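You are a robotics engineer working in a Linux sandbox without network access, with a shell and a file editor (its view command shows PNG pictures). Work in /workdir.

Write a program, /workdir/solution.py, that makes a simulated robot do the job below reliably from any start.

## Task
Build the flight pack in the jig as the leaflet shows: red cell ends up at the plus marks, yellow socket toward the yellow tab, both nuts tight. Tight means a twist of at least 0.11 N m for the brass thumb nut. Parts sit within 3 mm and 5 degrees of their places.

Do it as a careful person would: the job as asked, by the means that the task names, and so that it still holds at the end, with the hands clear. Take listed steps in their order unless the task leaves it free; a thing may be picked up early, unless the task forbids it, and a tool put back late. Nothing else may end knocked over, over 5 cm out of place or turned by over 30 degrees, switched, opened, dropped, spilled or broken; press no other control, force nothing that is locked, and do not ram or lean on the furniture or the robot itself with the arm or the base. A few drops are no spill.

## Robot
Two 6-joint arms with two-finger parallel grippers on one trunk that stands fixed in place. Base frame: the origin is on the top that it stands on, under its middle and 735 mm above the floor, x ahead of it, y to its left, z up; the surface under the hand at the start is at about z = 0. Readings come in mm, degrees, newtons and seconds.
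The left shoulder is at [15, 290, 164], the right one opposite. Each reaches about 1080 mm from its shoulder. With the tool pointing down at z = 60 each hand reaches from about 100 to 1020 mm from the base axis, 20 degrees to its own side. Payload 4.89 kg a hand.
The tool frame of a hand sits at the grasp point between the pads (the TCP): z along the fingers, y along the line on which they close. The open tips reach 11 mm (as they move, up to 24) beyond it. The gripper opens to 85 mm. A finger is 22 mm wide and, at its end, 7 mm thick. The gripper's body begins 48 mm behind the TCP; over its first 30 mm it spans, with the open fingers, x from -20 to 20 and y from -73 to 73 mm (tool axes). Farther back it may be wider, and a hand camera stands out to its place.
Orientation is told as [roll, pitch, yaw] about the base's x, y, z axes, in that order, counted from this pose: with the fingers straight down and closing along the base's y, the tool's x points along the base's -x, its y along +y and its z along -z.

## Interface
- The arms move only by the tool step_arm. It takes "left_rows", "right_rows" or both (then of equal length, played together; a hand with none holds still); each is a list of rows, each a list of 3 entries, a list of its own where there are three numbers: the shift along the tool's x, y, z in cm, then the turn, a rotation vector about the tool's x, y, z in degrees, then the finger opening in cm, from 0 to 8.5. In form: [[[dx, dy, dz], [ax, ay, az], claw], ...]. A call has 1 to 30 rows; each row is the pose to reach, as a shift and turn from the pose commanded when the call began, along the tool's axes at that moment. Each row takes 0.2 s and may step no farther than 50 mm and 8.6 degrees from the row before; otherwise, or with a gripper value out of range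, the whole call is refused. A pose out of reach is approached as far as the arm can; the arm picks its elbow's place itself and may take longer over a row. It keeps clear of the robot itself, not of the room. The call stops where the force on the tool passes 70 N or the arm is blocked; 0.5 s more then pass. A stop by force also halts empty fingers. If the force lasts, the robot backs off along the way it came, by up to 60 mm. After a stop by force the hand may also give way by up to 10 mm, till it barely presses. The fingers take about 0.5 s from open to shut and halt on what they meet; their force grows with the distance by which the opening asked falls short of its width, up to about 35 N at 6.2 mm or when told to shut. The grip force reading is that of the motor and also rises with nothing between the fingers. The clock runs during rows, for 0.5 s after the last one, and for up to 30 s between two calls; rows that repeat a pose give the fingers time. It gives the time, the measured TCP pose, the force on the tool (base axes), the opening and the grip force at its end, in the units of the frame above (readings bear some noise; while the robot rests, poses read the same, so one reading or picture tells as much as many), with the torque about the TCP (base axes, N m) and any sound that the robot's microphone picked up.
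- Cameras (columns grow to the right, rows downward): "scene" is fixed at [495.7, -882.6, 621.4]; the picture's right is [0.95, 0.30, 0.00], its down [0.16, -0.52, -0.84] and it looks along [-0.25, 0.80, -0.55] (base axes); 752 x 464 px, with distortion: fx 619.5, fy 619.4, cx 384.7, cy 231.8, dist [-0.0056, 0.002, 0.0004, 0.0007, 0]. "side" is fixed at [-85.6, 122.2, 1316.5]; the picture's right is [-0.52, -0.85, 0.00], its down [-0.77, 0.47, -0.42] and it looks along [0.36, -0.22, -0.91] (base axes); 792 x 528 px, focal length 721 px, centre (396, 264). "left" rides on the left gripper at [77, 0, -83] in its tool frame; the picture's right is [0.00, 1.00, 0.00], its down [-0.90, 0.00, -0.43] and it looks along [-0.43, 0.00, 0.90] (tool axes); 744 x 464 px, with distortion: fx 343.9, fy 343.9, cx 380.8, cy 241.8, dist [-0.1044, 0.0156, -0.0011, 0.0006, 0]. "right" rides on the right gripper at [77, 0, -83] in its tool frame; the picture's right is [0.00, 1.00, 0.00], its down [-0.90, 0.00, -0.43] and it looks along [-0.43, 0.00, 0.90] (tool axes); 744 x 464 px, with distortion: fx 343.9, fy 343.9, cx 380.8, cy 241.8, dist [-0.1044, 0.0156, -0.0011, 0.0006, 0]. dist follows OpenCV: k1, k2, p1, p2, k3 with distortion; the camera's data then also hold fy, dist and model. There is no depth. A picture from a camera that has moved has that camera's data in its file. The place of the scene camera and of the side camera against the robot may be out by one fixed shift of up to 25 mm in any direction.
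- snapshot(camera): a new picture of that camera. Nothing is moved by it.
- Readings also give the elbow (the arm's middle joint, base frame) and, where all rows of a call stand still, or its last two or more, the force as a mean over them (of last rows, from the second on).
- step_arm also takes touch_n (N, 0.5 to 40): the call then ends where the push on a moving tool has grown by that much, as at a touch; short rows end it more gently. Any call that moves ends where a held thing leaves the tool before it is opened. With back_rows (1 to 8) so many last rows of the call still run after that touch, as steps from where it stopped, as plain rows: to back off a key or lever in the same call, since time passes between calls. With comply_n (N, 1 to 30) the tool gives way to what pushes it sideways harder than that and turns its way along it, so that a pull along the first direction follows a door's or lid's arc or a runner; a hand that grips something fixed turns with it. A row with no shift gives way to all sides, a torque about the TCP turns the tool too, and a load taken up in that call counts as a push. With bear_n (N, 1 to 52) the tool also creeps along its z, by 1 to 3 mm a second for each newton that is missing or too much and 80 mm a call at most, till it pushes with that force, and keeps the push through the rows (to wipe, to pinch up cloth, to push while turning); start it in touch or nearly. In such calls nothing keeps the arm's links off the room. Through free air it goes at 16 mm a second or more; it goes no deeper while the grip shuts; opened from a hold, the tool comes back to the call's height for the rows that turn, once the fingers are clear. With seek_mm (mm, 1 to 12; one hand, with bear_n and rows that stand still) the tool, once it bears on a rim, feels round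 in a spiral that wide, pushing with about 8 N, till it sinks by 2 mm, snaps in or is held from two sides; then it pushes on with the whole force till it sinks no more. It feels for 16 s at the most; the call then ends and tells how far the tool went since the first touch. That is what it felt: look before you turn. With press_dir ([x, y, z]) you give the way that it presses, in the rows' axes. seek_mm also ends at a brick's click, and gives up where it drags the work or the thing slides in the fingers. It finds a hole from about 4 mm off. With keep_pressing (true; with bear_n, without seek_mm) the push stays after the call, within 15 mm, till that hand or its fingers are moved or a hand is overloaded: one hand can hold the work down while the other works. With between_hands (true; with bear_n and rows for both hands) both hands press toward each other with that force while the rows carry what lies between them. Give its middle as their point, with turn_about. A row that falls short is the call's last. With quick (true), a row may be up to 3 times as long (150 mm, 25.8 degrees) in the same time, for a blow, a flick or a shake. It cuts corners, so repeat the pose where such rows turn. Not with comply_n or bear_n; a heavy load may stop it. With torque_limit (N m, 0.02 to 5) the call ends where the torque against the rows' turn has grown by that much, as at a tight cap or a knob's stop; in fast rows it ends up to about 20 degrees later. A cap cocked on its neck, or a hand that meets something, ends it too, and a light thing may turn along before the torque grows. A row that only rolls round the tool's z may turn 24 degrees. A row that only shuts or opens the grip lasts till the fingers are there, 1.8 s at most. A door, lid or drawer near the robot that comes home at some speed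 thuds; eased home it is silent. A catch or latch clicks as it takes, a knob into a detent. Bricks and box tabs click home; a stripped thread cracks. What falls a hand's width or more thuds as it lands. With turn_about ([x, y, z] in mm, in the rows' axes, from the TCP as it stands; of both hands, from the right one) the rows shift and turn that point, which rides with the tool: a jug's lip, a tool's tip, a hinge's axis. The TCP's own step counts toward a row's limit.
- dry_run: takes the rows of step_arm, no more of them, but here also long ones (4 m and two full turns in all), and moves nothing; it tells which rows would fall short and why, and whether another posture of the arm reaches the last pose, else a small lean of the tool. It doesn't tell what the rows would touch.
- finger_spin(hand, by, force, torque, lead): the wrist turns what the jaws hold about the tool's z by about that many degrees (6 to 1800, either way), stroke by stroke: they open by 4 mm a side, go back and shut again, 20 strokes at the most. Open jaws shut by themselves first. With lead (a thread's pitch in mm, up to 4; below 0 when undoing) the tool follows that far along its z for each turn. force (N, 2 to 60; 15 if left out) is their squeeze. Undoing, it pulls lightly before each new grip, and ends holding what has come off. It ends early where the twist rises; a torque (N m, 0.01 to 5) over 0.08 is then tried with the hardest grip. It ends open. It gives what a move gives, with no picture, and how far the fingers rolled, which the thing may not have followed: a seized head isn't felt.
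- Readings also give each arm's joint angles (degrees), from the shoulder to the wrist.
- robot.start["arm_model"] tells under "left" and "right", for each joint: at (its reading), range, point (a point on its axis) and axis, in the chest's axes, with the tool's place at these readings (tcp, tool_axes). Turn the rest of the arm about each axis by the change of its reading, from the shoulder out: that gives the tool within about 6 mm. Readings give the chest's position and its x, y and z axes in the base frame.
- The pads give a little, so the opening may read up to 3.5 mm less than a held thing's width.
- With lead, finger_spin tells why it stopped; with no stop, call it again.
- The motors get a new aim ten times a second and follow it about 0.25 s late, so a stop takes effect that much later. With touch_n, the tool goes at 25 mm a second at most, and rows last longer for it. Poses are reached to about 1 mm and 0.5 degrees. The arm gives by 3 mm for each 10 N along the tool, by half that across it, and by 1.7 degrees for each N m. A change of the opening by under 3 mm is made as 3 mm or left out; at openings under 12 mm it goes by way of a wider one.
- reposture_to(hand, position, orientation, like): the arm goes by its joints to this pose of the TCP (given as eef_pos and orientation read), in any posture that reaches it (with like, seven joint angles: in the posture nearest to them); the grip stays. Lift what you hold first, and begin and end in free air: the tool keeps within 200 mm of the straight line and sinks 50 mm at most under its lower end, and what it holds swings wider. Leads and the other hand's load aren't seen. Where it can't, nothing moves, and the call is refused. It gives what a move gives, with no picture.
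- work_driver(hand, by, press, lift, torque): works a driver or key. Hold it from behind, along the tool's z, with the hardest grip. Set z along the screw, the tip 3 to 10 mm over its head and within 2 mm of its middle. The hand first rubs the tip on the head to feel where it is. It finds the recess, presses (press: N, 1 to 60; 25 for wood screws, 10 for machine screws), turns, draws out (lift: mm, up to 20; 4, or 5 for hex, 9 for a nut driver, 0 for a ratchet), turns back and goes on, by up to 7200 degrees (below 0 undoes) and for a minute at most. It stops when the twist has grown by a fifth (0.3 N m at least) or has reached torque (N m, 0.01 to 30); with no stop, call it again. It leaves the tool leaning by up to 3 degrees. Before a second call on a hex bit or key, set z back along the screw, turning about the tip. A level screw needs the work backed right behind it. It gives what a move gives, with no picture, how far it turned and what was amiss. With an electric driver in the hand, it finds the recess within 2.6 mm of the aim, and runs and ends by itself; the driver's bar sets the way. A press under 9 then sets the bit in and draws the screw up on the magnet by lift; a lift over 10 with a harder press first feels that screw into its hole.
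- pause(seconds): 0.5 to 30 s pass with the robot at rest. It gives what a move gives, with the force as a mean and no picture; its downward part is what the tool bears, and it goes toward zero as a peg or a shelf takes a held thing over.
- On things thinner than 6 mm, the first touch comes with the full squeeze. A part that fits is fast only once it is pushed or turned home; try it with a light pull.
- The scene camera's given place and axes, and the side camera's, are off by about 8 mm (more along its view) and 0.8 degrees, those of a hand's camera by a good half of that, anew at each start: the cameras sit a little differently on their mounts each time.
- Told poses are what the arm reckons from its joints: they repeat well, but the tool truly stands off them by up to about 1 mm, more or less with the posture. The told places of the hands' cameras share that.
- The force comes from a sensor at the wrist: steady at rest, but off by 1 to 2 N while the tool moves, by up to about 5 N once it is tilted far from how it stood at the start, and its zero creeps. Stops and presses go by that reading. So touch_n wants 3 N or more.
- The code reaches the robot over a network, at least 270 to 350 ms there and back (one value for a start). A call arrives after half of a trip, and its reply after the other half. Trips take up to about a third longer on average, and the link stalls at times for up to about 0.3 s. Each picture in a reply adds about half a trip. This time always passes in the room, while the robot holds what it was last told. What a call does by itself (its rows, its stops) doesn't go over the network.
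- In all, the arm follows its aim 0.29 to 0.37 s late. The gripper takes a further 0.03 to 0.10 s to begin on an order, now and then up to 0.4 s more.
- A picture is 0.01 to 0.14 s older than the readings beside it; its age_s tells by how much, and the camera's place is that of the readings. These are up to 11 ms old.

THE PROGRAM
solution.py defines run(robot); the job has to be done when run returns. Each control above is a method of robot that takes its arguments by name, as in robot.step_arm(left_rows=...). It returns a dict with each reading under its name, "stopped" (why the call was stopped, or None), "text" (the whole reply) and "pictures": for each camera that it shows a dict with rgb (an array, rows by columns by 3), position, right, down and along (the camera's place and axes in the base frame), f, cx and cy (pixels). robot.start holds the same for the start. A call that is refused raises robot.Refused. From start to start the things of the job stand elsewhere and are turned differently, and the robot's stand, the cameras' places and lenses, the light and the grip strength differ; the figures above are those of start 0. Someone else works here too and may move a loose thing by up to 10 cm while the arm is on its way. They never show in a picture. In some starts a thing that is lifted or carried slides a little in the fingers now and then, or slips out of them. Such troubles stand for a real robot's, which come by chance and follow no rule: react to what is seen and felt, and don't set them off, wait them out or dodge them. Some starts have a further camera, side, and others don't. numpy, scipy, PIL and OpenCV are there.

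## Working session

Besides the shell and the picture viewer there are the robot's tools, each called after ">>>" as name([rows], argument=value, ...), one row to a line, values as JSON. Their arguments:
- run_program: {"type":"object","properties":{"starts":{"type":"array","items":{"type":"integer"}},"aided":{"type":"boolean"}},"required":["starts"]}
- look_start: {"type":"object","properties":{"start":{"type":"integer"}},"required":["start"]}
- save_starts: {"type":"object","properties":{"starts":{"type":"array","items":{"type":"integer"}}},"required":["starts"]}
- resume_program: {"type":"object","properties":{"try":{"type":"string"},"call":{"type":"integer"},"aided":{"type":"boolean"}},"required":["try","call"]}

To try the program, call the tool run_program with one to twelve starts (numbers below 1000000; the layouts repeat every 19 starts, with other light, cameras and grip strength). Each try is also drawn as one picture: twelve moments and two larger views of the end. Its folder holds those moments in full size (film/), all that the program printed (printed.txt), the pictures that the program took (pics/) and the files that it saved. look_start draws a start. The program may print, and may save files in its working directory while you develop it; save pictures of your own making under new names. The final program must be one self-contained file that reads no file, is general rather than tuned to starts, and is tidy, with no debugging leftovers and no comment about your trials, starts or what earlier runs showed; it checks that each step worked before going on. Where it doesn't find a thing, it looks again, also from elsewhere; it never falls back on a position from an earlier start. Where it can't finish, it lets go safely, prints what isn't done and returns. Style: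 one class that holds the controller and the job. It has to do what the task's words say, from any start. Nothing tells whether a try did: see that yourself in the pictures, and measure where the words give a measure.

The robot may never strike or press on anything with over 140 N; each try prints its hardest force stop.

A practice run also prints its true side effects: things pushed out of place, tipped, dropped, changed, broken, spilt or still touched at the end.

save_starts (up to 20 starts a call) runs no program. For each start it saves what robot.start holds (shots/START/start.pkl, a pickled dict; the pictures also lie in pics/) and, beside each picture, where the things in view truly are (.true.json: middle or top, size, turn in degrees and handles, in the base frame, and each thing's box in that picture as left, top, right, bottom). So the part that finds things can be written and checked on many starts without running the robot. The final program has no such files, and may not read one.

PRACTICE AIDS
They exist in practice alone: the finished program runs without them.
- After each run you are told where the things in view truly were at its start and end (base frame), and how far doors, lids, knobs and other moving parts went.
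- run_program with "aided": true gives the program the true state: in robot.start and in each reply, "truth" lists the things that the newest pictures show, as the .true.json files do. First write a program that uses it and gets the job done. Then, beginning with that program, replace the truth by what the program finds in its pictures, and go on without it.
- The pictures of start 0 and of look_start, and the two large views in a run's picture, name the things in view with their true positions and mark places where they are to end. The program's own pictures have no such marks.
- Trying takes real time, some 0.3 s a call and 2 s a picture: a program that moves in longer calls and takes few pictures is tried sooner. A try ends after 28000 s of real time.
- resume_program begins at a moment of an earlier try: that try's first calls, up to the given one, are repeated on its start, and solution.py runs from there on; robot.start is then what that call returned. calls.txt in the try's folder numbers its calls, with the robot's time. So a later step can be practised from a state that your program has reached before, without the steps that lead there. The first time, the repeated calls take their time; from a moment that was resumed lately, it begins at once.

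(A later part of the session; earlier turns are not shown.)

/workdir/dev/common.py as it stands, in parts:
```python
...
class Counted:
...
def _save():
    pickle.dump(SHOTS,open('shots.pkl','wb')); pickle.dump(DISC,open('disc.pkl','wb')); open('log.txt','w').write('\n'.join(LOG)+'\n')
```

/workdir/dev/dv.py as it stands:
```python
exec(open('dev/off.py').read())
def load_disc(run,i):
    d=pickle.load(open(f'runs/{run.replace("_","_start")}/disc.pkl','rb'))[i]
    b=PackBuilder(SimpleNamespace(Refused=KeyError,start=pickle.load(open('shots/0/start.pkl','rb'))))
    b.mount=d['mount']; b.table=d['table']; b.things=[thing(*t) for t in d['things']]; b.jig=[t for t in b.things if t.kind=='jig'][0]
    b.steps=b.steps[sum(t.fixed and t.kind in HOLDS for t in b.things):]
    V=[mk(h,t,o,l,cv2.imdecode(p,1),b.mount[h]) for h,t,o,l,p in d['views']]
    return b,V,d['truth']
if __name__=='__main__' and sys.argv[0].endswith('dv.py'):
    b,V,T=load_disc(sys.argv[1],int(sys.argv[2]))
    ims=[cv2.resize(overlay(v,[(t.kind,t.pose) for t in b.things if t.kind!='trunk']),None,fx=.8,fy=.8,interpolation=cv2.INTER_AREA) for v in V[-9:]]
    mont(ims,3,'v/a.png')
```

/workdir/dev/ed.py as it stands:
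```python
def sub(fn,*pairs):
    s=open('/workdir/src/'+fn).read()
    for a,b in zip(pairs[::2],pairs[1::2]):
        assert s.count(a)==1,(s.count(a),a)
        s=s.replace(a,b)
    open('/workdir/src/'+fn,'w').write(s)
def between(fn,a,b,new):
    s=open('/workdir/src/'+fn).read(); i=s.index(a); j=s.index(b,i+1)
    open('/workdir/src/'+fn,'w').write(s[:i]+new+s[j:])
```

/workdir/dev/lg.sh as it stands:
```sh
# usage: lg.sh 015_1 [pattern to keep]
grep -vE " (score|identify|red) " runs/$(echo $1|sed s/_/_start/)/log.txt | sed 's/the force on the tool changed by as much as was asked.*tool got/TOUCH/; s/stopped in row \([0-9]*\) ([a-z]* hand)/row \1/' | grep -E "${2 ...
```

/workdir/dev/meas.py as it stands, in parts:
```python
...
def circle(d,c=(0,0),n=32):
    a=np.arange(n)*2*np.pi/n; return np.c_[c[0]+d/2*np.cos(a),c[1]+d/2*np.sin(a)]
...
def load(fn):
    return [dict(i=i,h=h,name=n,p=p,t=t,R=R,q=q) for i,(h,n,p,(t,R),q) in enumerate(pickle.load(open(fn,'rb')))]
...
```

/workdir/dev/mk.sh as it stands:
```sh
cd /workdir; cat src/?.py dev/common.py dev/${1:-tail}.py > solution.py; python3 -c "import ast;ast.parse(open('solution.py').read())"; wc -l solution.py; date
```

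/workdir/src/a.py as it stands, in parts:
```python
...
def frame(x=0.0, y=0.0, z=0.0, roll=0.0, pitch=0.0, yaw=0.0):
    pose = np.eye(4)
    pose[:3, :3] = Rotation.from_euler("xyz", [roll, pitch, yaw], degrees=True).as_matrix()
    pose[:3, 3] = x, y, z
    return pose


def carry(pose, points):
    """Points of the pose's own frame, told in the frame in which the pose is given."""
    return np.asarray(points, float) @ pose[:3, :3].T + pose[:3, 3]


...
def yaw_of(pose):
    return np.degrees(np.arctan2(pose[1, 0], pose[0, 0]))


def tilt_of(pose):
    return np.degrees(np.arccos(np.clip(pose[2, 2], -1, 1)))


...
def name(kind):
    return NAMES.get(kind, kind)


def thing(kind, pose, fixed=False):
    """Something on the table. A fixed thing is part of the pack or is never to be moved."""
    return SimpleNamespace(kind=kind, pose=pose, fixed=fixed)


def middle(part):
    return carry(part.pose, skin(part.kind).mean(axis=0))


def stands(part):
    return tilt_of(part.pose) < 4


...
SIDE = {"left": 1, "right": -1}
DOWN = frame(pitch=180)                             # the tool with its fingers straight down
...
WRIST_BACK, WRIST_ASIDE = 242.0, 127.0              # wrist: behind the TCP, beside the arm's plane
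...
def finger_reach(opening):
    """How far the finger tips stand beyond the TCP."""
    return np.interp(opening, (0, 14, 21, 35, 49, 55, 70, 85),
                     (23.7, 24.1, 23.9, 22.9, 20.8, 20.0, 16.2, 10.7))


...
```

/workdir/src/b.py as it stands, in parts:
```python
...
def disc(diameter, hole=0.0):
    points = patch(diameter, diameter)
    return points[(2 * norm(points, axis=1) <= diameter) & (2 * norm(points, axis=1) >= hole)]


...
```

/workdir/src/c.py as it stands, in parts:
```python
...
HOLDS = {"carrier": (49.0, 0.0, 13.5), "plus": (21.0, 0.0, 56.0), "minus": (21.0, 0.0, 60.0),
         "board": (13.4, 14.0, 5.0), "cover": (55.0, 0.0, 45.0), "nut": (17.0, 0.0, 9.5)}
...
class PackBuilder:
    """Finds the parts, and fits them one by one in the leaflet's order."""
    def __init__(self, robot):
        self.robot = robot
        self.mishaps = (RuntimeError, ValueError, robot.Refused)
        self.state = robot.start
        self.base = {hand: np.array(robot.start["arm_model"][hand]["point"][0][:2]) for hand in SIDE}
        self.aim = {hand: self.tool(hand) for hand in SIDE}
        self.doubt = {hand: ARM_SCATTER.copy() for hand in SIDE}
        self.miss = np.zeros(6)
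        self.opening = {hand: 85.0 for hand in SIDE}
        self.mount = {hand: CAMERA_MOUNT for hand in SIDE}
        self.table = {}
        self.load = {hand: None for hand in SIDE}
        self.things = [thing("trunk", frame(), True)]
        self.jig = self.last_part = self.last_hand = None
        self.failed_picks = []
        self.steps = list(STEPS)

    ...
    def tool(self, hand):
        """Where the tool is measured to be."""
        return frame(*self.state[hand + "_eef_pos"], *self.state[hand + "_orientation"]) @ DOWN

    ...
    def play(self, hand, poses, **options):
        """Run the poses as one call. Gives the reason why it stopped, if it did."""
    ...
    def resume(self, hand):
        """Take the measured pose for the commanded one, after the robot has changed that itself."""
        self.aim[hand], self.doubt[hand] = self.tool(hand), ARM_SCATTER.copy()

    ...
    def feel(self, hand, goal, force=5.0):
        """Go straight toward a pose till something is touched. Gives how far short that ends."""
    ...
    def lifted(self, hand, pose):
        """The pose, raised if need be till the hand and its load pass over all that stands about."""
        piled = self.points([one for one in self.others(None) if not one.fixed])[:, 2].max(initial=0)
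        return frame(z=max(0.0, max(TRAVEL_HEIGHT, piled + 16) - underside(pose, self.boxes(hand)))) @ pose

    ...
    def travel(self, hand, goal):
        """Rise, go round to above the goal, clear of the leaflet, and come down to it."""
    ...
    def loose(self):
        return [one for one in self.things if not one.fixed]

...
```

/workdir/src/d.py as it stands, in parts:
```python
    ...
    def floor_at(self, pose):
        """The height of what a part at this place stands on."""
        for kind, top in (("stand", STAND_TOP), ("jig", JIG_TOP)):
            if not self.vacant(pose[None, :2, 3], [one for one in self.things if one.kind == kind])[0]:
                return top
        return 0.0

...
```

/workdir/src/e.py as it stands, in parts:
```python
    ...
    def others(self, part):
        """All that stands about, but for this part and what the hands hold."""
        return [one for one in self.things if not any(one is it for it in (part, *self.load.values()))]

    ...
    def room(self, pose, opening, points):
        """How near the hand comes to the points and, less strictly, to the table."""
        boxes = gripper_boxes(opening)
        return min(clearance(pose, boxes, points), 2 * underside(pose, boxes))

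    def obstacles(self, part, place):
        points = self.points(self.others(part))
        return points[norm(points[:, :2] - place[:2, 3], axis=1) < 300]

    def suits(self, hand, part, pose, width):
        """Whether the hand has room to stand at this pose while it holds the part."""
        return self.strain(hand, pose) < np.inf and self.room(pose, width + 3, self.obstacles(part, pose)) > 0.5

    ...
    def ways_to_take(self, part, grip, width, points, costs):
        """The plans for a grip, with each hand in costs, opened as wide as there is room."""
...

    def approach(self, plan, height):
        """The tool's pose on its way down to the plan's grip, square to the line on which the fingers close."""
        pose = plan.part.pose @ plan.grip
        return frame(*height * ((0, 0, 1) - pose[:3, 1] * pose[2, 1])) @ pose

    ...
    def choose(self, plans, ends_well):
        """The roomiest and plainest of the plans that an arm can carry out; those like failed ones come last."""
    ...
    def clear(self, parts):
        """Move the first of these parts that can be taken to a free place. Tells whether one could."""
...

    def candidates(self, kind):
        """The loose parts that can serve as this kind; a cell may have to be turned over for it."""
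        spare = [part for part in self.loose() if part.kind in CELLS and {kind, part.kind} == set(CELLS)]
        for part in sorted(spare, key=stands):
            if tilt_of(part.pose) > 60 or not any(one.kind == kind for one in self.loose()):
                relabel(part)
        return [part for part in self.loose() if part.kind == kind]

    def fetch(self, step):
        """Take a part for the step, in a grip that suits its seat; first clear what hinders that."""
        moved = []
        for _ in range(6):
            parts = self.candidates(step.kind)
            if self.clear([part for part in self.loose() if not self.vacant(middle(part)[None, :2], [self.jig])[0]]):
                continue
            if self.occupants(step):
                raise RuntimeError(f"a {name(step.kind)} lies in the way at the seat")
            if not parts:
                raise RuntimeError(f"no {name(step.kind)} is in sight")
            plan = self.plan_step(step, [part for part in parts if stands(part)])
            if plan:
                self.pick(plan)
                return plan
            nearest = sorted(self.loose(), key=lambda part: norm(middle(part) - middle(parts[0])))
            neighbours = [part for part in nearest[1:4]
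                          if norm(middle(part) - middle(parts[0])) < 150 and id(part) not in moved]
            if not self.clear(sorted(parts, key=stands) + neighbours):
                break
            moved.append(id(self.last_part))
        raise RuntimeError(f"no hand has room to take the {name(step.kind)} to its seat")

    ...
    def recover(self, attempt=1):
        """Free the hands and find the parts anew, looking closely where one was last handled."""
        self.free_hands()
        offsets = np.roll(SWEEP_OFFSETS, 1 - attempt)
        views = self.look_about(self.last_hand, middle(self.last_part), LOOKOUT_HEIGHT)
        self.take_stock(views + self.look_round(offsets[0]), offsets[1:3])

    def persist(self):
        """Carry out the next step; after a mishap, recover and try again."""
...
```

```bash
cd /workdir && python3 - <<'E'
exec(open('dev/ed.py').read())
sub('e.py','''    def approach(self, plan, height):''','''    def ways_to_drag(self, part):
        """The plans by which the finger tips, nearly shut, can be set on top of a part."""
        points, own = self.obstacles(part, part.pose), self.points([part])
        x, y, _ = middle(part)
        top = own[norm(own[:, :2] - (x, y), axis=1) < 12, 2].max()
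        for yaw, (roll, pitch) in product(range(0, 360, 30), [(0, 0), *circle(40, corners=4), *circle(80, corners=4)]):
            pose = frame(x, y, top, roll, pitch, yaw_of(part.pose) + yaw) @ frame(z=finger_reach(0)) @ DOWN
            cost = 20 * abs(np.sin(np.radians(yaw)))
            yield from self.ways_to_take(part, inv(part.pose) @ pose, -8, points, dict.fromkeys(SIDE, cost))

    def way_out(self, part):
        """The level shift by which a part gets the most room."""
        around, own = cKDTree(self.points(self.others(part))[:, :2]), self.points([part])[:, :2]
        return max(circle(100, corners=12),
                   key=lambda way: sum(around.query(own + share * way)[0].min() for share in (0.2, 0.5, 1)))

    def approach(self, plan, height):''',
'''    def candidates(self, kind):''','''    def drag(self, parts):
        """Pull the first of these parts that is on the bare table into the open. Tells whether one was."""
        for part in parts:
            way = self.way_out(part)
            plan = self.floor_at(frame(*middle(part))) == 0 and self.choose(
                self.ways_to_drag(part),
                lambda plan: self.suits(plan.hand, plan.part, frame(*way) @ plan.part.pose @ plan.grip, 8))
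            if plan:
                hand, _ = self.last_hand, self.last_part = plan.hand, part
                self.failed_picks.append(part.pose @ plan.grip)
                self.opening[hand] = plan.opening
                self.travel(hand, self.lifted(hand, self.approach(plan, 30)))
                self.feel(hand, self.approach(plan, -8))
                self.play(hand, [frame(z=-2) @ self.tool(hand)])
                self.feel(hand, frame(*way) @ self.aim[hand], 20)
                self.recover()
                return True
        return False

    def candidates(self, kind):''',
'''            if not self.clear(sorted(parts, key=stands) + neighbours):
''','''            if not (self.clear(sorted(parts, key=stands) + neighbours) or self.drag(parts)):
''')
E
cat > dev/mkres.py <<'E'
# usage: mkres.py run disc  -> dev/resume.py with that state built in
import sys,pickle,base64,glob
r,i=sys.argv[1],int(sys.argv[2]); d=pickle.load(open(f'runs/{r.replace("_","_start")}/disc.pkl','rb'))[i]
am=pickle.load(open('shots/0/start.pkl','rb'))['arm_model']
st=dict(mount={k:v.tolist() for k,v in d['mount'].items()},table={k:v.tolist() for k,v in d['table'].items()},things=[(k,p.tolist(),f) for k,p,f in d['things']],am={h:{'point':[list(map(float,am[h]['point'][0]))]} for h in('left','right')})
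open('dev/resume.py','w').write(f'''ST={st!r}
def run(robot):
    r=Counted(robot); r.start=dict(robot.start,arm_model=ST['am']); b=r.b=PackBuilder(r)
    b.mount={{k:np.array(v) for k,v in ST['mount'].items()}}; b.table={{k:np.array(v,np.float32) for k,v in ST['table'].items()}}
    b.things=[thing(k,np.array(p),f) for k,p,f in ST['things']]; b.jig=[t for t in b.things if t.kind=='jig'][0]
    b.steps=b.steps[sum(t.fixed and t.kind in HOLDS for t in b.things):]; b.last_part=b.jig; b.last_hand='left'
    try:
        for _ in range({sys.argv[3] if len(sys.argv)>3 else 1}): b.persist()
        print('step done')
    except Exception: traceback.print_exc()
    _save()
''')
E
python3 dev/mkres.py 029_6 6; sh dev/mk.sh resume; sed -n 356,361p runs/029_start6/calls.txt | cut -c1-100; cat > dev/t14.py <<'E'
exec(open('dev/dv.py').read())
r,i,k=sys.argv[1].split(':'); b,V,T=load_disc(r,int(i))
b.take_over=lambda h:None
for part in [t for t in b.loose() if t.kind==k and not stands(t)]:
    out=[]; b.in_reach=lambda h,p: out.append((h,p)) and False; t=time.time()
    b.choose(b.ways_to_drag(part),None); print(middle(part),yaw_of(part.pose),len(out),b.way_out(part),time.time()-t)
    for h,p in out[:int(sys.argv[2])]: print(' ',h,p[:3,3].round(0),'tilt',round(180-tilt_of(p)),'wrist',carry(p,(0,0,-WRIST_BACK)).round(0),'y',p[:3,1])
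E
python3 dev/t14.py 029_6:6:plus 6; python3 dev/t14.py 032_1037:0:minus 2
```

```text
1665 solution.py
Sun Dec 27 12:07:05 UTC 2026
356 876.4 s snapshot
357 879.2 s step_arm
358 879.5 s snapshot
359 914.6 s step_arm
360 915.0 s dry_run
361 920.0 s step_arm
[ 49.38 -32.94  10.8 ] -108.37890313586855 7 [ 44.29 -25.57] 1.695178508758545
  right [ 61. -46.  37.] tilt 48 wrist [ 181. -181.  198.] y [-0.44  0.5   0.75]
  left [ 61. -46.  37.] tilt 48 wrist [ 181. -181.  198.] y [ 0.44 -0.5  -0.75]
  left [ 61. -46.  37.] tilt 48 wrist [ 181. -181.  198.] y [-0.44  0.5   0.75]
  left [ 53. -50.  37.] tilt 48 wrist [  89. -227.  198.] y [-0.13  0.65  0.75]
  left [ 53. -50.  37.] tilt 48 wrist [  89. -227.  198.] y [ 0.13 -0.65 -0.75]
  left [ 44. -50.  37.] tilt 48 wrist [ -13. -221.  198.] y [0.21 0.63 0.75]
[344.54 280.01  10.88] -92.07206578826624 100 [-25.57  44.29] 1.6437735557556152
  left [345. 280.  45.] tilt 0 wrist [345. 280. 287.] y [ 1.   -0.04  0.  ]
  left [345. 280.  45.] tilt 0 wrist [345. 280. 287.] y [-1.    0.04 -0.  ]
[379.57 276.66  10.88] -90.7894857470222 99 [25.57 44.29] 1.2856380939483643
  left [380. 277.  45.] tilt 0 wrist [380. 277. 287.] y [ 1.   -0.01 -0.  ]
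  left [380. 277.  45.] tilt 0 wrist [380. 277. 287.] y [-1.    0.01  0.  ]
```

```bash
cd /workdir && python3 - <<'E'
exec(open('dev/ed.py').read())
between('e.py','''        for yaw, (roll, pitch) in product(range(0, 360, 30), [(0, 0)''','''    def way_out(''','''        leans = [(0, 0), *circle(40, corners=4), *circle(80, corners=4)]
        for yaw, (roll, pitch) in product(range(0, 360, 30), leans):
            pose = frame(x, y, top, roll, pitch, yaw_of(part.pose) + yaw) @ frame(z=finger_reach(0)) @ DOWN
            cost = 20 * abs(np.sin(np.radians(yaw)))
            yield from self.ways_to_take(part, inv(part.pose) @ pose, 0, points, dict.fromkeys(SIDE, cost))

''')
sub('e.py','''                self.opening[hand] = plan.opening
                self.travel(hand, self.lifted(hand, self.approach(plan, 30)))
                self.feel(hand, self.approach(plan, -8))''','''                self.opening[hand] = 8.0
                self.travel(hand, self.lifted(hand, self.approach(plan, 30)))
                self.feel(hand, self.approach(plan, -8))''')
E
sh dev/mk.sh resume
```

```text
1666 solution.py
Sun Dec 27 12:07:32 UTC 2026
```

>>> resume_program(try="029_start6", call=358, aided=true)

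```text
start 6: the program ran to its end; ended at 1883 s after 337 calls; force stops 0; side effects: none; picture: runs/033_start6/film.png
truly, at the start (base frame, mm): black cell carrier middle [105.0, -144.0, 49.0], turned 103.0 degrees; green contact board middle [271.0, -176.0, 8.0], turned 15.0 degrees; orange pack cover middle [376.0, -217.0, 38.0], turned 91.0 degrees; green lithium cell middle [178.0, 165.0, 35.0], turned 165.0 degrees; green lithium cell middle [306.0, 160.0, 40.0], turned -39.0 degrees; green lithium cell middle [502.0, 142.0, 35.0], turned 54.0 degrees; green lithium cell middle [308.0, 108.0, 40.0], turned 61.0 degrees; green lithium cell middle [542.0, 239.0, 35.0], turned -27.0 degrees; green lithium cell middle [368.0, 109.0, 40.0], turned 161.0 degrees; brass thumb nut middle [261.0, 57.0, 9.0], turned 155.0 degrees; brass thumb nut middle [302.0, 6.0, 9.0], turned -111.0 degrees; leaflet middle [660.0, -158.0, 133.0], turned -75.0 degrees; blue cell stand middle [336.0, 161.0, 12.0], turned -89.0 degrees
truly, at the end (base frame, mm): black cell carrier middle [380.0, -56.0, 61.0], turned -90.0 degrees; green contact board middle [271.0, -176.0, 8.0], turned 15.0 degrees; orange pack cover middle [376.0, -217.0, 38.0], turned 91.0 degrees; green lithium cell middle [392.0, -51.0, 52.0], turned 164.0 degrees; green lithium cell middle [306.0, 160.0, 40.0], turned -39.0 degrees; green lithium cell middle [52.0, -22.0, 10.0], turned 162.0 degrees; green lithium cell middle [308.0, 108.0, 40.0], turned 61.0 degrees; green lithium cell middle [369.0, -27.0, 52.0], turned -90.0 degrees; green lithium cell middle [368.0, 109.0, 40.0], turned 161.0 degrees; brass thumb nut middle [261.0, 57.0, 9.0], turned 155.0 degrees; brass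 thumb nut middle [302.0, 6.0, 9.0], turned -111.0 degrees; blue cell stand middle [336.0, 161.0, 12.0], turned -89.0 degrees
While fitting the red-up cell: the left hand did not get to its place.
While fitting the red-up cell: the left hand did not get to its place.
While fitting the red-up cell: the left hand did not get to its place.
While fitting the red-up cell: the left hand did not get to its place.
While fitting the red-up cell: the left hand did not get to its place.
While fitting the red-up cell: the left hand did not get to its place.
While fitting the red-up cell: the left hand did not get to its place.
While fitting the red-up cell: the right hand did not get to its place.
While fitting the red-up cell: the left hand did not get to its place.
While fitting the red-up cell: the left hand did not get to its place.
While fitting the red-up cell: the left hand did not get to its place.
While fitting the red-up cell: the left hand did not get to its place.
Traceback (most recent call last):
  File "solution.py", line 1663, in run
    for _ in range(1): b.persist()
                       ~~~~~~~~~^^
  File "solution.py", line 1599, in persist
    raise RuntimeError(f"the {name(kind)} could not be fitted")
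RuntimeError: the red-up cell could not be fitted
```

```bash
cd /workdir && sh dev/lg.sh 033_6 "plan|reply|MISHAP|feel" 330 | head -8; sh dev/lg.sh 033_6 "plan|right hand" 200 | tail -n +4 | head
```

```text
3 895s plan plus left [60.75  1.39 10.71] tilt 48 lean 68 at [-26.    15.35  45.  ] open 8 cost 66.94 1
6 910s feel left 27.48 None [-2.0, 1.0, 1.8] [-0.23, -0.33, -0.05] [ 3.7   0.54 17.43  0.64 -0.65 -0.12]
8 916s feel left -1.89 None [-2.6, 1.1, 1.5] [-0.24, -0.34, -0.12] [ 2.32  1.34 10.57  0.63 -0.38 -0.03]
9 918s MISHAP RuntimeError: the left hand did not get to its place ['persist', 'assemble', 'fetch', 'drag', 'recover', 'free_hands', 'rise', 'shift', 'glide']
36 992s plan plus left [60.26  0.81 10.71] tilt 48 lean 68 at [-26.    15.35  45.  ] open 8 cost 67.37 1
39 1007s feel left 26.95 None [-2.4, -0.1, 1.3] [-0.09, -0.31, -0.18] [ 4.53  0.12 19.44  0.29 -0.21 -0.18]
41 1011s feel left 33.29 None [-2.6, 0.7, 1.2] [-0.16, -0.32, -0.14] [ 4.93 27.35 13.92  0.23 -0.61  0.19]
42 1013s MISHAP RuntimeError: the left hand did not get to its place ['persist', 'assemble', 'fetch', 'drag', 'recover', 'free_hands', 'rise', 'shift', 'glide']
126 1266s plan plus left [59.84  1.5  10.71] tilt 48 lean 68 at [-26.    15.35  45.  ] open 8 cost 67.38 1
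165 1373s plan plus left [60.04  1.71 10.71] tilt 48 lean 68 at [-26.    15.35  45.  ] open 8 cost 66.94 1
199 1470s plan plus right [65.93  8.81 10.71] tilt 48 lean 68 at [-26.    15.35  45.  ] open 8 cost 62.02 1
204 1490s MISHAP RuntimeError: the right hand did not get to its place ['persist', 'assemble', 'fetch', 'drag', 'recover', 'free_hands', 'rise', 'shift', 'glide']
239 1589s plan plus left [59.71  1.82 10.71] tilt 48 lean 68 at [-26.    15.35  45.  ] open 8 cost 66.95 1
274 1684s plan plus left [59.75  1.23 10.71] tilt 48 lean 68 at [-26.    15.35  45.  ] open 8 cost 67.41 3
331 1862s plan plus left [59.82  1.97 10.71] tilt 48 lean 68 at [-26.    15.35  45.  ] open 8 cost 66.95 1
```

```bash
cd /workdir && python3 - <<'E'
exec(open('dev/ed.py').read())
between('e.py','''    def drag(self, parts):''','''    def candidates(''','''    def drag(self, part):
        """Pull a part that is hemmed in on the bare table into the open. Tells whether that was tried."""
        way = frame(*self.way_out(part))
        plan = self.floor_at(frame(*middle(part))) == 0 and self.choose(
            self.ways_to_drag(part), lambda plan: self.suits(plan.hand, part, way @ part.pose @ plan.grip, 8))
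        if not plan:
            return False
        hand, _ = self.last_hand, self.last_part = plan.hand, part
        self.failed_picks.append(part.pose @ plan.grip)
        self.opening[hand] = 8.0
        self.travel(hand, self.lifted(hand, self.approach(plan, 30)))
        self.feel(hand, self.approach(plan, -8))
        if not self.state["stopped"]:
            self.resume(hand)
            raise RuntimeError(f"the fingers do not get to the {name(part.kind)}")
        self.play(hand, [frame(z=-2) @ self.tool(hand)])
        self.feel(hand, way @ self.aim[hand], 20)
        self.recover()
        return True

''')
sub('e.py','or self.drag(parts)):','or any(map(self.drag, parts))):')
E
sh dev/mk.sh
```

```text
1661 solution.py
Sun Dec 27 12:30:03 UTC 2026
```

>>> run_program(starts=[1037,2003,1034])

```text
start 1037: the program ran to its end; ended at 1418 s after 499 calls; force stops 0; side effects: none; picture: runs/034_start1037/film.png
truly, at the start (base frame, mm): black cell carrier middle [158.0, -301.0, 49.0], turned 157.0 degrees; green contact board middle [494.0, -152.0, 8.0], turned -46.0 degrees; orange pack cover middle [478.0, -306.0, 38.0], turned -91.0 degrees; green lithium cell middle [344.0, 279.0, 10.0], turned -2.0 degrees; green lithium cell middle [325.0, 166.0, 40.0], turned -45.0 degrees; green lithium cell middle [487.0, 176.0, 35.0], turned 63.0 degrees; green lithium cell middle [321.0, 114.0, 40.0], turned 55.0 degrees; green lithium cell middle [380.0, 276.0, 10.0], turned -1.0 degrees; green lithium cell middle [381.0, 109.0, 40.0], turned 155.0 degrees; brass thumb nut middle [316.0, -76.0, 9.0], turned -80.0 degrees; brass thumb nut middle [247.0, -15.0, 9.0], turned -167.0 degrees; blue cell stand middle [355.0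, 164.0, 12.0], turned -95.0 degrees; leaflet middle [701.0, -30.0, 133.0], turned -94.0 degrees
truly, at the end (base frame, mm): black cell carrier middle [380.0, -55.0, 61.0], turned -91.0 degrees; green contact board middle [380.0, -50.0, 95.0], turned -91.0 degrees; orange pack cover middle [380.0, -50.0, 61.0], turned -91.0 degrees; green lithium cell middle [368.0, -73.0, 52.0], turned 154.0 degrees; green lithium cell middle [391.0, -73.0, 52.0], turned -127.0 degrees; green lithium cell middle [392.0, -50.0, 52.0], turned 29.0 degrees; green lithium cell middle [392.0, -27.0, 52.0], turned 37.0 degrees; green lithium cell middle [368.0, -27.0, 52.0], turned -15.0 degrees; green lithium cell middle [368.0, -50.0, 52.0], turned 124.0 degrees; brass thumb nut middle [380.0, -93.0, 108.0], turned -105.0 degrees; brass thumb nut middle [380.0, -6.0, 108.0], turned 162.0 degrees
While fitting the board: the board is not where it was seen.
The pack is built and both nuts are tight.

start 2003: the program ran to its end; ended at 1034 s after 353 calls; force stops 0; side effects: none; picture: runs/034_start2003/film.png
truly, at the start (base frame, mm): black cell carrier middle [225.0, -266.0, 49.0], turned -98.0 degrees; green contact board middle [439.0, -320.0, 8.0], turned -115.0 degrees; orange pack cover middle [518.0, -475.0, 38.0], turned 61.0 degrees; green lithium cell middle [443.0, 193.0, 35.0], turned 155.0 degrees; green lithium cell middle [340.0, 85.0, 40.0], turned -40.0 degrees; green lithium cell middle [506.0, -44.0, 35.0], turned 26.0 degrees; green lithium cell middle [340.0, 33.0, 40.0], turned 60.0 degrees; green lithium cell middle [481.0, 16.0, 35.0], turned -167.0 degrees; green lithium cell middle [400.0, 33.0, 40.0], turned 160.0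 degrees; brass thumb nut middle [262.0, -136.0, 9.0], turned 91.0 degrees; brass thumb nut middle [286.0, -97.0, 9.0], turned -91.0 degrees; leaflet middle [718.0, -89.0, 133.0], turned -90.0 degrees; blue cell stand middle [370.0, 85.0, 12.0], turned -90.0 degrees
truly, at the end (base frame, mm): black cell carrier middle [380.0, -156.0, 61.0], turned -91.0 degrees; green contact board middle [380.0, -150.0, 95.0], turned -90.0 degrees; orange pack cover middle [380.0, -150.0, 61.0], turned -90.0 degrees; green lithium cell middle [368.0, -127.0, 52.0], turned 94.0 degrees; green lithium cell middle [391.0, -173.0, 52.0], turned -40.0 degrees; green lithium cell middle [391.0, -150.0, 52.0], turned 48.0 degrees; green lithium cell middle [392.0, -127.0, 52.0], turned 4.0 degrees; green lithium cell middle [368.0, -173.0, 52.0], turned -121.0 degrees; green lithium cell middle [368.0, -150.0, 52.0], turned -167.0 degrees; brass thumb nut middle [380.0, -107.0, 108.0], turned 77.0 degrees; brass thumb nut middle [380.0, -194.0, 108.0], turned -119.0 degrees
While fitting the cover: the cover has slipped out of the fingers.
The pack is built and both nuts are tight.

start 1034: the program ran to its end; ended at 949 s after 321 calls; force stops 0; side effects: none; picture: runs/034_start1034/film.png
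truly, at the start (base frame, mm): black cell carrier middle [225.0, -266.0, 49.0], turned -98.0 degrees; green contact board middle [439.0, -320.0, 8.0], turned -115.0 degrees; orange pack cover middle [518.0, -475.0, 38.0], turned 61.0 degrees; green lithium cell middle [443.0, 193.0, 35.0], turned 155.0 degrees; green lithium cell middle [340.0, 85.0, 40.0], turned -40.0 degrees; green lithium cell middle [506.0, -44.0, 35.0], turned 26.0 degrees; green lithium cell middle [340.0, 33.0, 40.0], turned 60.0 degrees; green lithium cell middle [481.0, 16.0, 35.0], turned -167.0 degrees; green lithium cell middle [400.0, 33.0, 40.0], turned 160.0 degrees; brass thumb nut middle [262.0, -136.0, 9.0], turned 91.0 degrees; brass thumb nut middle [286.0, -97.0, 9.0], turned -91.0 degrees; leaflet middle [718.0, -89.0, 133.0], turned -90.0 degrees; blue cell stand middle [370.0, 85.0, 12.0], turned -90.0 degrees
truly, at the end (base frame, mm): black cell carrier middle [380.0, -155.0, 61.0], turned -91.0 degrees; green contact board middle [380.0, -150.0, 95.0], turned -91.0 degrees; orange pack cover middle [380.0, -150.0, 61.0], turned -90.0 degrees; green lithium cell middle [369.0, -127.0, 52.0], turned 90.0 degrees; green lithium cell middle [391.0, -173.0, 52.0], turned -54.0 degrees; green lithium cell middle [391.0, -150.0, 52.0], turned 44.0 degrees; green lithium cell middle [392.0, -127.0, 52.0], turned -4.0 degrees; green lithium cell middle [368.0, -173.0, 52.0], turned -124.0 degrees; green lithium cell middle [368.0, -150.0, 52.0], turned -162.0 degrees; brass thumb nut middle [380.0, -106.0, 108.0], turned 64.0 degrees; brass thumb nut middle [380.0, -193.0, 108.0], turned -121.0 degrees
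The pack is built and both nuts are tight.
```

```bash
cd /workdir && sh dev/lg.sh 034_1037 "plan (plus|minus)|feel|aside|discovered|MISHAP" 200 | awk '/lean 90/{f=1} f' | head -12 | sed -E 's/ +/ /g'; python3 dev/mkres.py 032_2003 8; sh dev/mk.sh resume
```

```text
123 276s plan plus left [379.3 240.68 10.71] tilt 0 lean 90 at [-33.91 0.04 36.16] open 16 cost 9.97 1
125 295s feel left 6.97 row 29: the force on the tool changed by as muc [-0.4, 0.3, 0.9] [-0.05, -0.01, 0.01] [ 0.12 0.16 -0. -0.1 0.1 -0.04]
127 301s feel left -0.12 None [-1.7, -2.1, 6.7] [-0.14, 0.04, -0.01] [ 0.24 -0.03 0.94 -0.2 0. 0.02]
160 360s discovered 1 cover(477,-305,-91) board(494,-152,-46) minus(381,109,126) minus(481,160,-161) minus(321,115,-16) minus(406,345,-92,z11,tilt90) minus(346,315,-92,z11,tilt90) nut(247,-16,27) nut(
163 395s plan plus left [403.22 275.41 10.71] tilt 30 lean 60 at [-18.1 0. 52.45] open 37.0 cost 95.11 1
166 408s feel left 0.19 None [-1.1, 0.3, -1.2] [-0.14, -0.16, 0.15] [-0.01 -0.54 0.17 0.22 0.07 -0. ]
168 411s feel left 0.18 None [-0.5, -0.2, -1.3] [-0.06, -0.09, 0.1] [-0.1 -0.27 0.17 0.2 0.07 -0.23]
172 415s aside [500.04 80.09 0. ] 0.0 tool tilt 60.2
176 433s feel left 2.6 row 29: the force on the tool changed by as muc [-0.7, 1.4, 3.1] [-0.37, -0.04, -0.2] [0.09 0. 0. 0.2 0.08 0.15]
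181 438s plan plus left [500.04 80.09 0. ] tilt 0 lean 0 at [ 0. 0. 79.9] open 37.0 cost 31.76 1
185 453s feel left 0.7 None [0.0, 0.0, 0.1] [-0.01, 0.0, 0.01] [ 0.33 -0.19 0.58 0.12 0.04 0.08]
187 457s feel left 0.4 None [0.0, 0.6, 0.2] [-0.09, 0.02, -0.01] [ 0.31 -0.32 0.34 0.13 0.04 0.09]
1667 solution.py
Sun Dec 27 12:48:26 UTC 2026
```

>>> resume_program(try="032_start2003", call=593)

```text
start 2003: the program ran to its end; ended at 1900 s after 189 calls; force stops 0; side effects: none; picture: runs/035_start2003/film.png
truly, at the start (base frame, mm): black cell carrier middle [225.0, -266.0, 49.0], turned -98.0 degrees; green contact board middle [439.0, -320.0, 8.0], turned -115.0 degrees; orange pack cover middle [518.0, -475.0, 38.0], turned 61.0 degrees; green lithium cell middle [443.0, 193.0, 35.0], turned 155.0 degrees; green lithium cell middle [340.0, 85.0, 40.0], turned -40.0 degrees; green lithium cell middle [506.0, -44.0, 35.0], turned 26.0 degrees; green lithium cell middle [340.0, 33.0, 40.0], turned 60.0 degrees; green lithium cell middle [481.0, 16.0, 35.0], turned -167.0 degrees; green lithium cell middle [400.0, 33.0, 40.0], turned 160.0 degrees; brass thumb nut middle [262.0, -136.0, 9.0], turned 91.0 degrees; brass thumb nut middle [286.0, -97.0, 9.0], turned -91.0 degrees; leaflet middle [718.0, -89.0, 133.0], turned -90.0 degrees; blue cell stand middle [370.0, 85.0, 12.0], turned -90.0 degrees
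truly, at the end (base frame, mm): black cell carrier middle [380.0, -156.0, 61.0], turned -90.0 degrees; green contact board middle [380.0, -150.0, 95.0], turned -90.0 degrees; orange pack cover middle [381.0, -151.0, 62.0], turned -90.0 degrees; green lithium cell middle [369.0, -127.0, 52.0], turned 98.0 degrees; green lithium cell middle [392.0, -173.0, 52.0], turned -35.0 degrees; green lithium cell middle [369.0, -174.0, 52.0], turned -28.0 degrees; green lithium cell middle [392.0, -127.0, 52.0], turned 2.0 degrees; green lithium cell middle [392.0, -150.0, 52.0], turned -148.0 degrees; green lithium cell middle [369.0, -150.0, 52.0], turned -163.0 degrees; brass thumb nut middle [262.0, -136.0, 9.0], turned 91.0 degrees; brass thumb nut middle [286.0, -97.0, 9.0], turned -91.0 degrees; blue cell stand middle [370.0, 85.0, 12.0], turned -90.0 degrees; leaflet middle [718.0, -89.0, 133.0], turned -90.0 degrees
step done
```

```bash
cd /workdir && sh dev/mk.sh
```

```text
1661 solution.py
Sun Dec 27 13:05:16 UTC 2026
```

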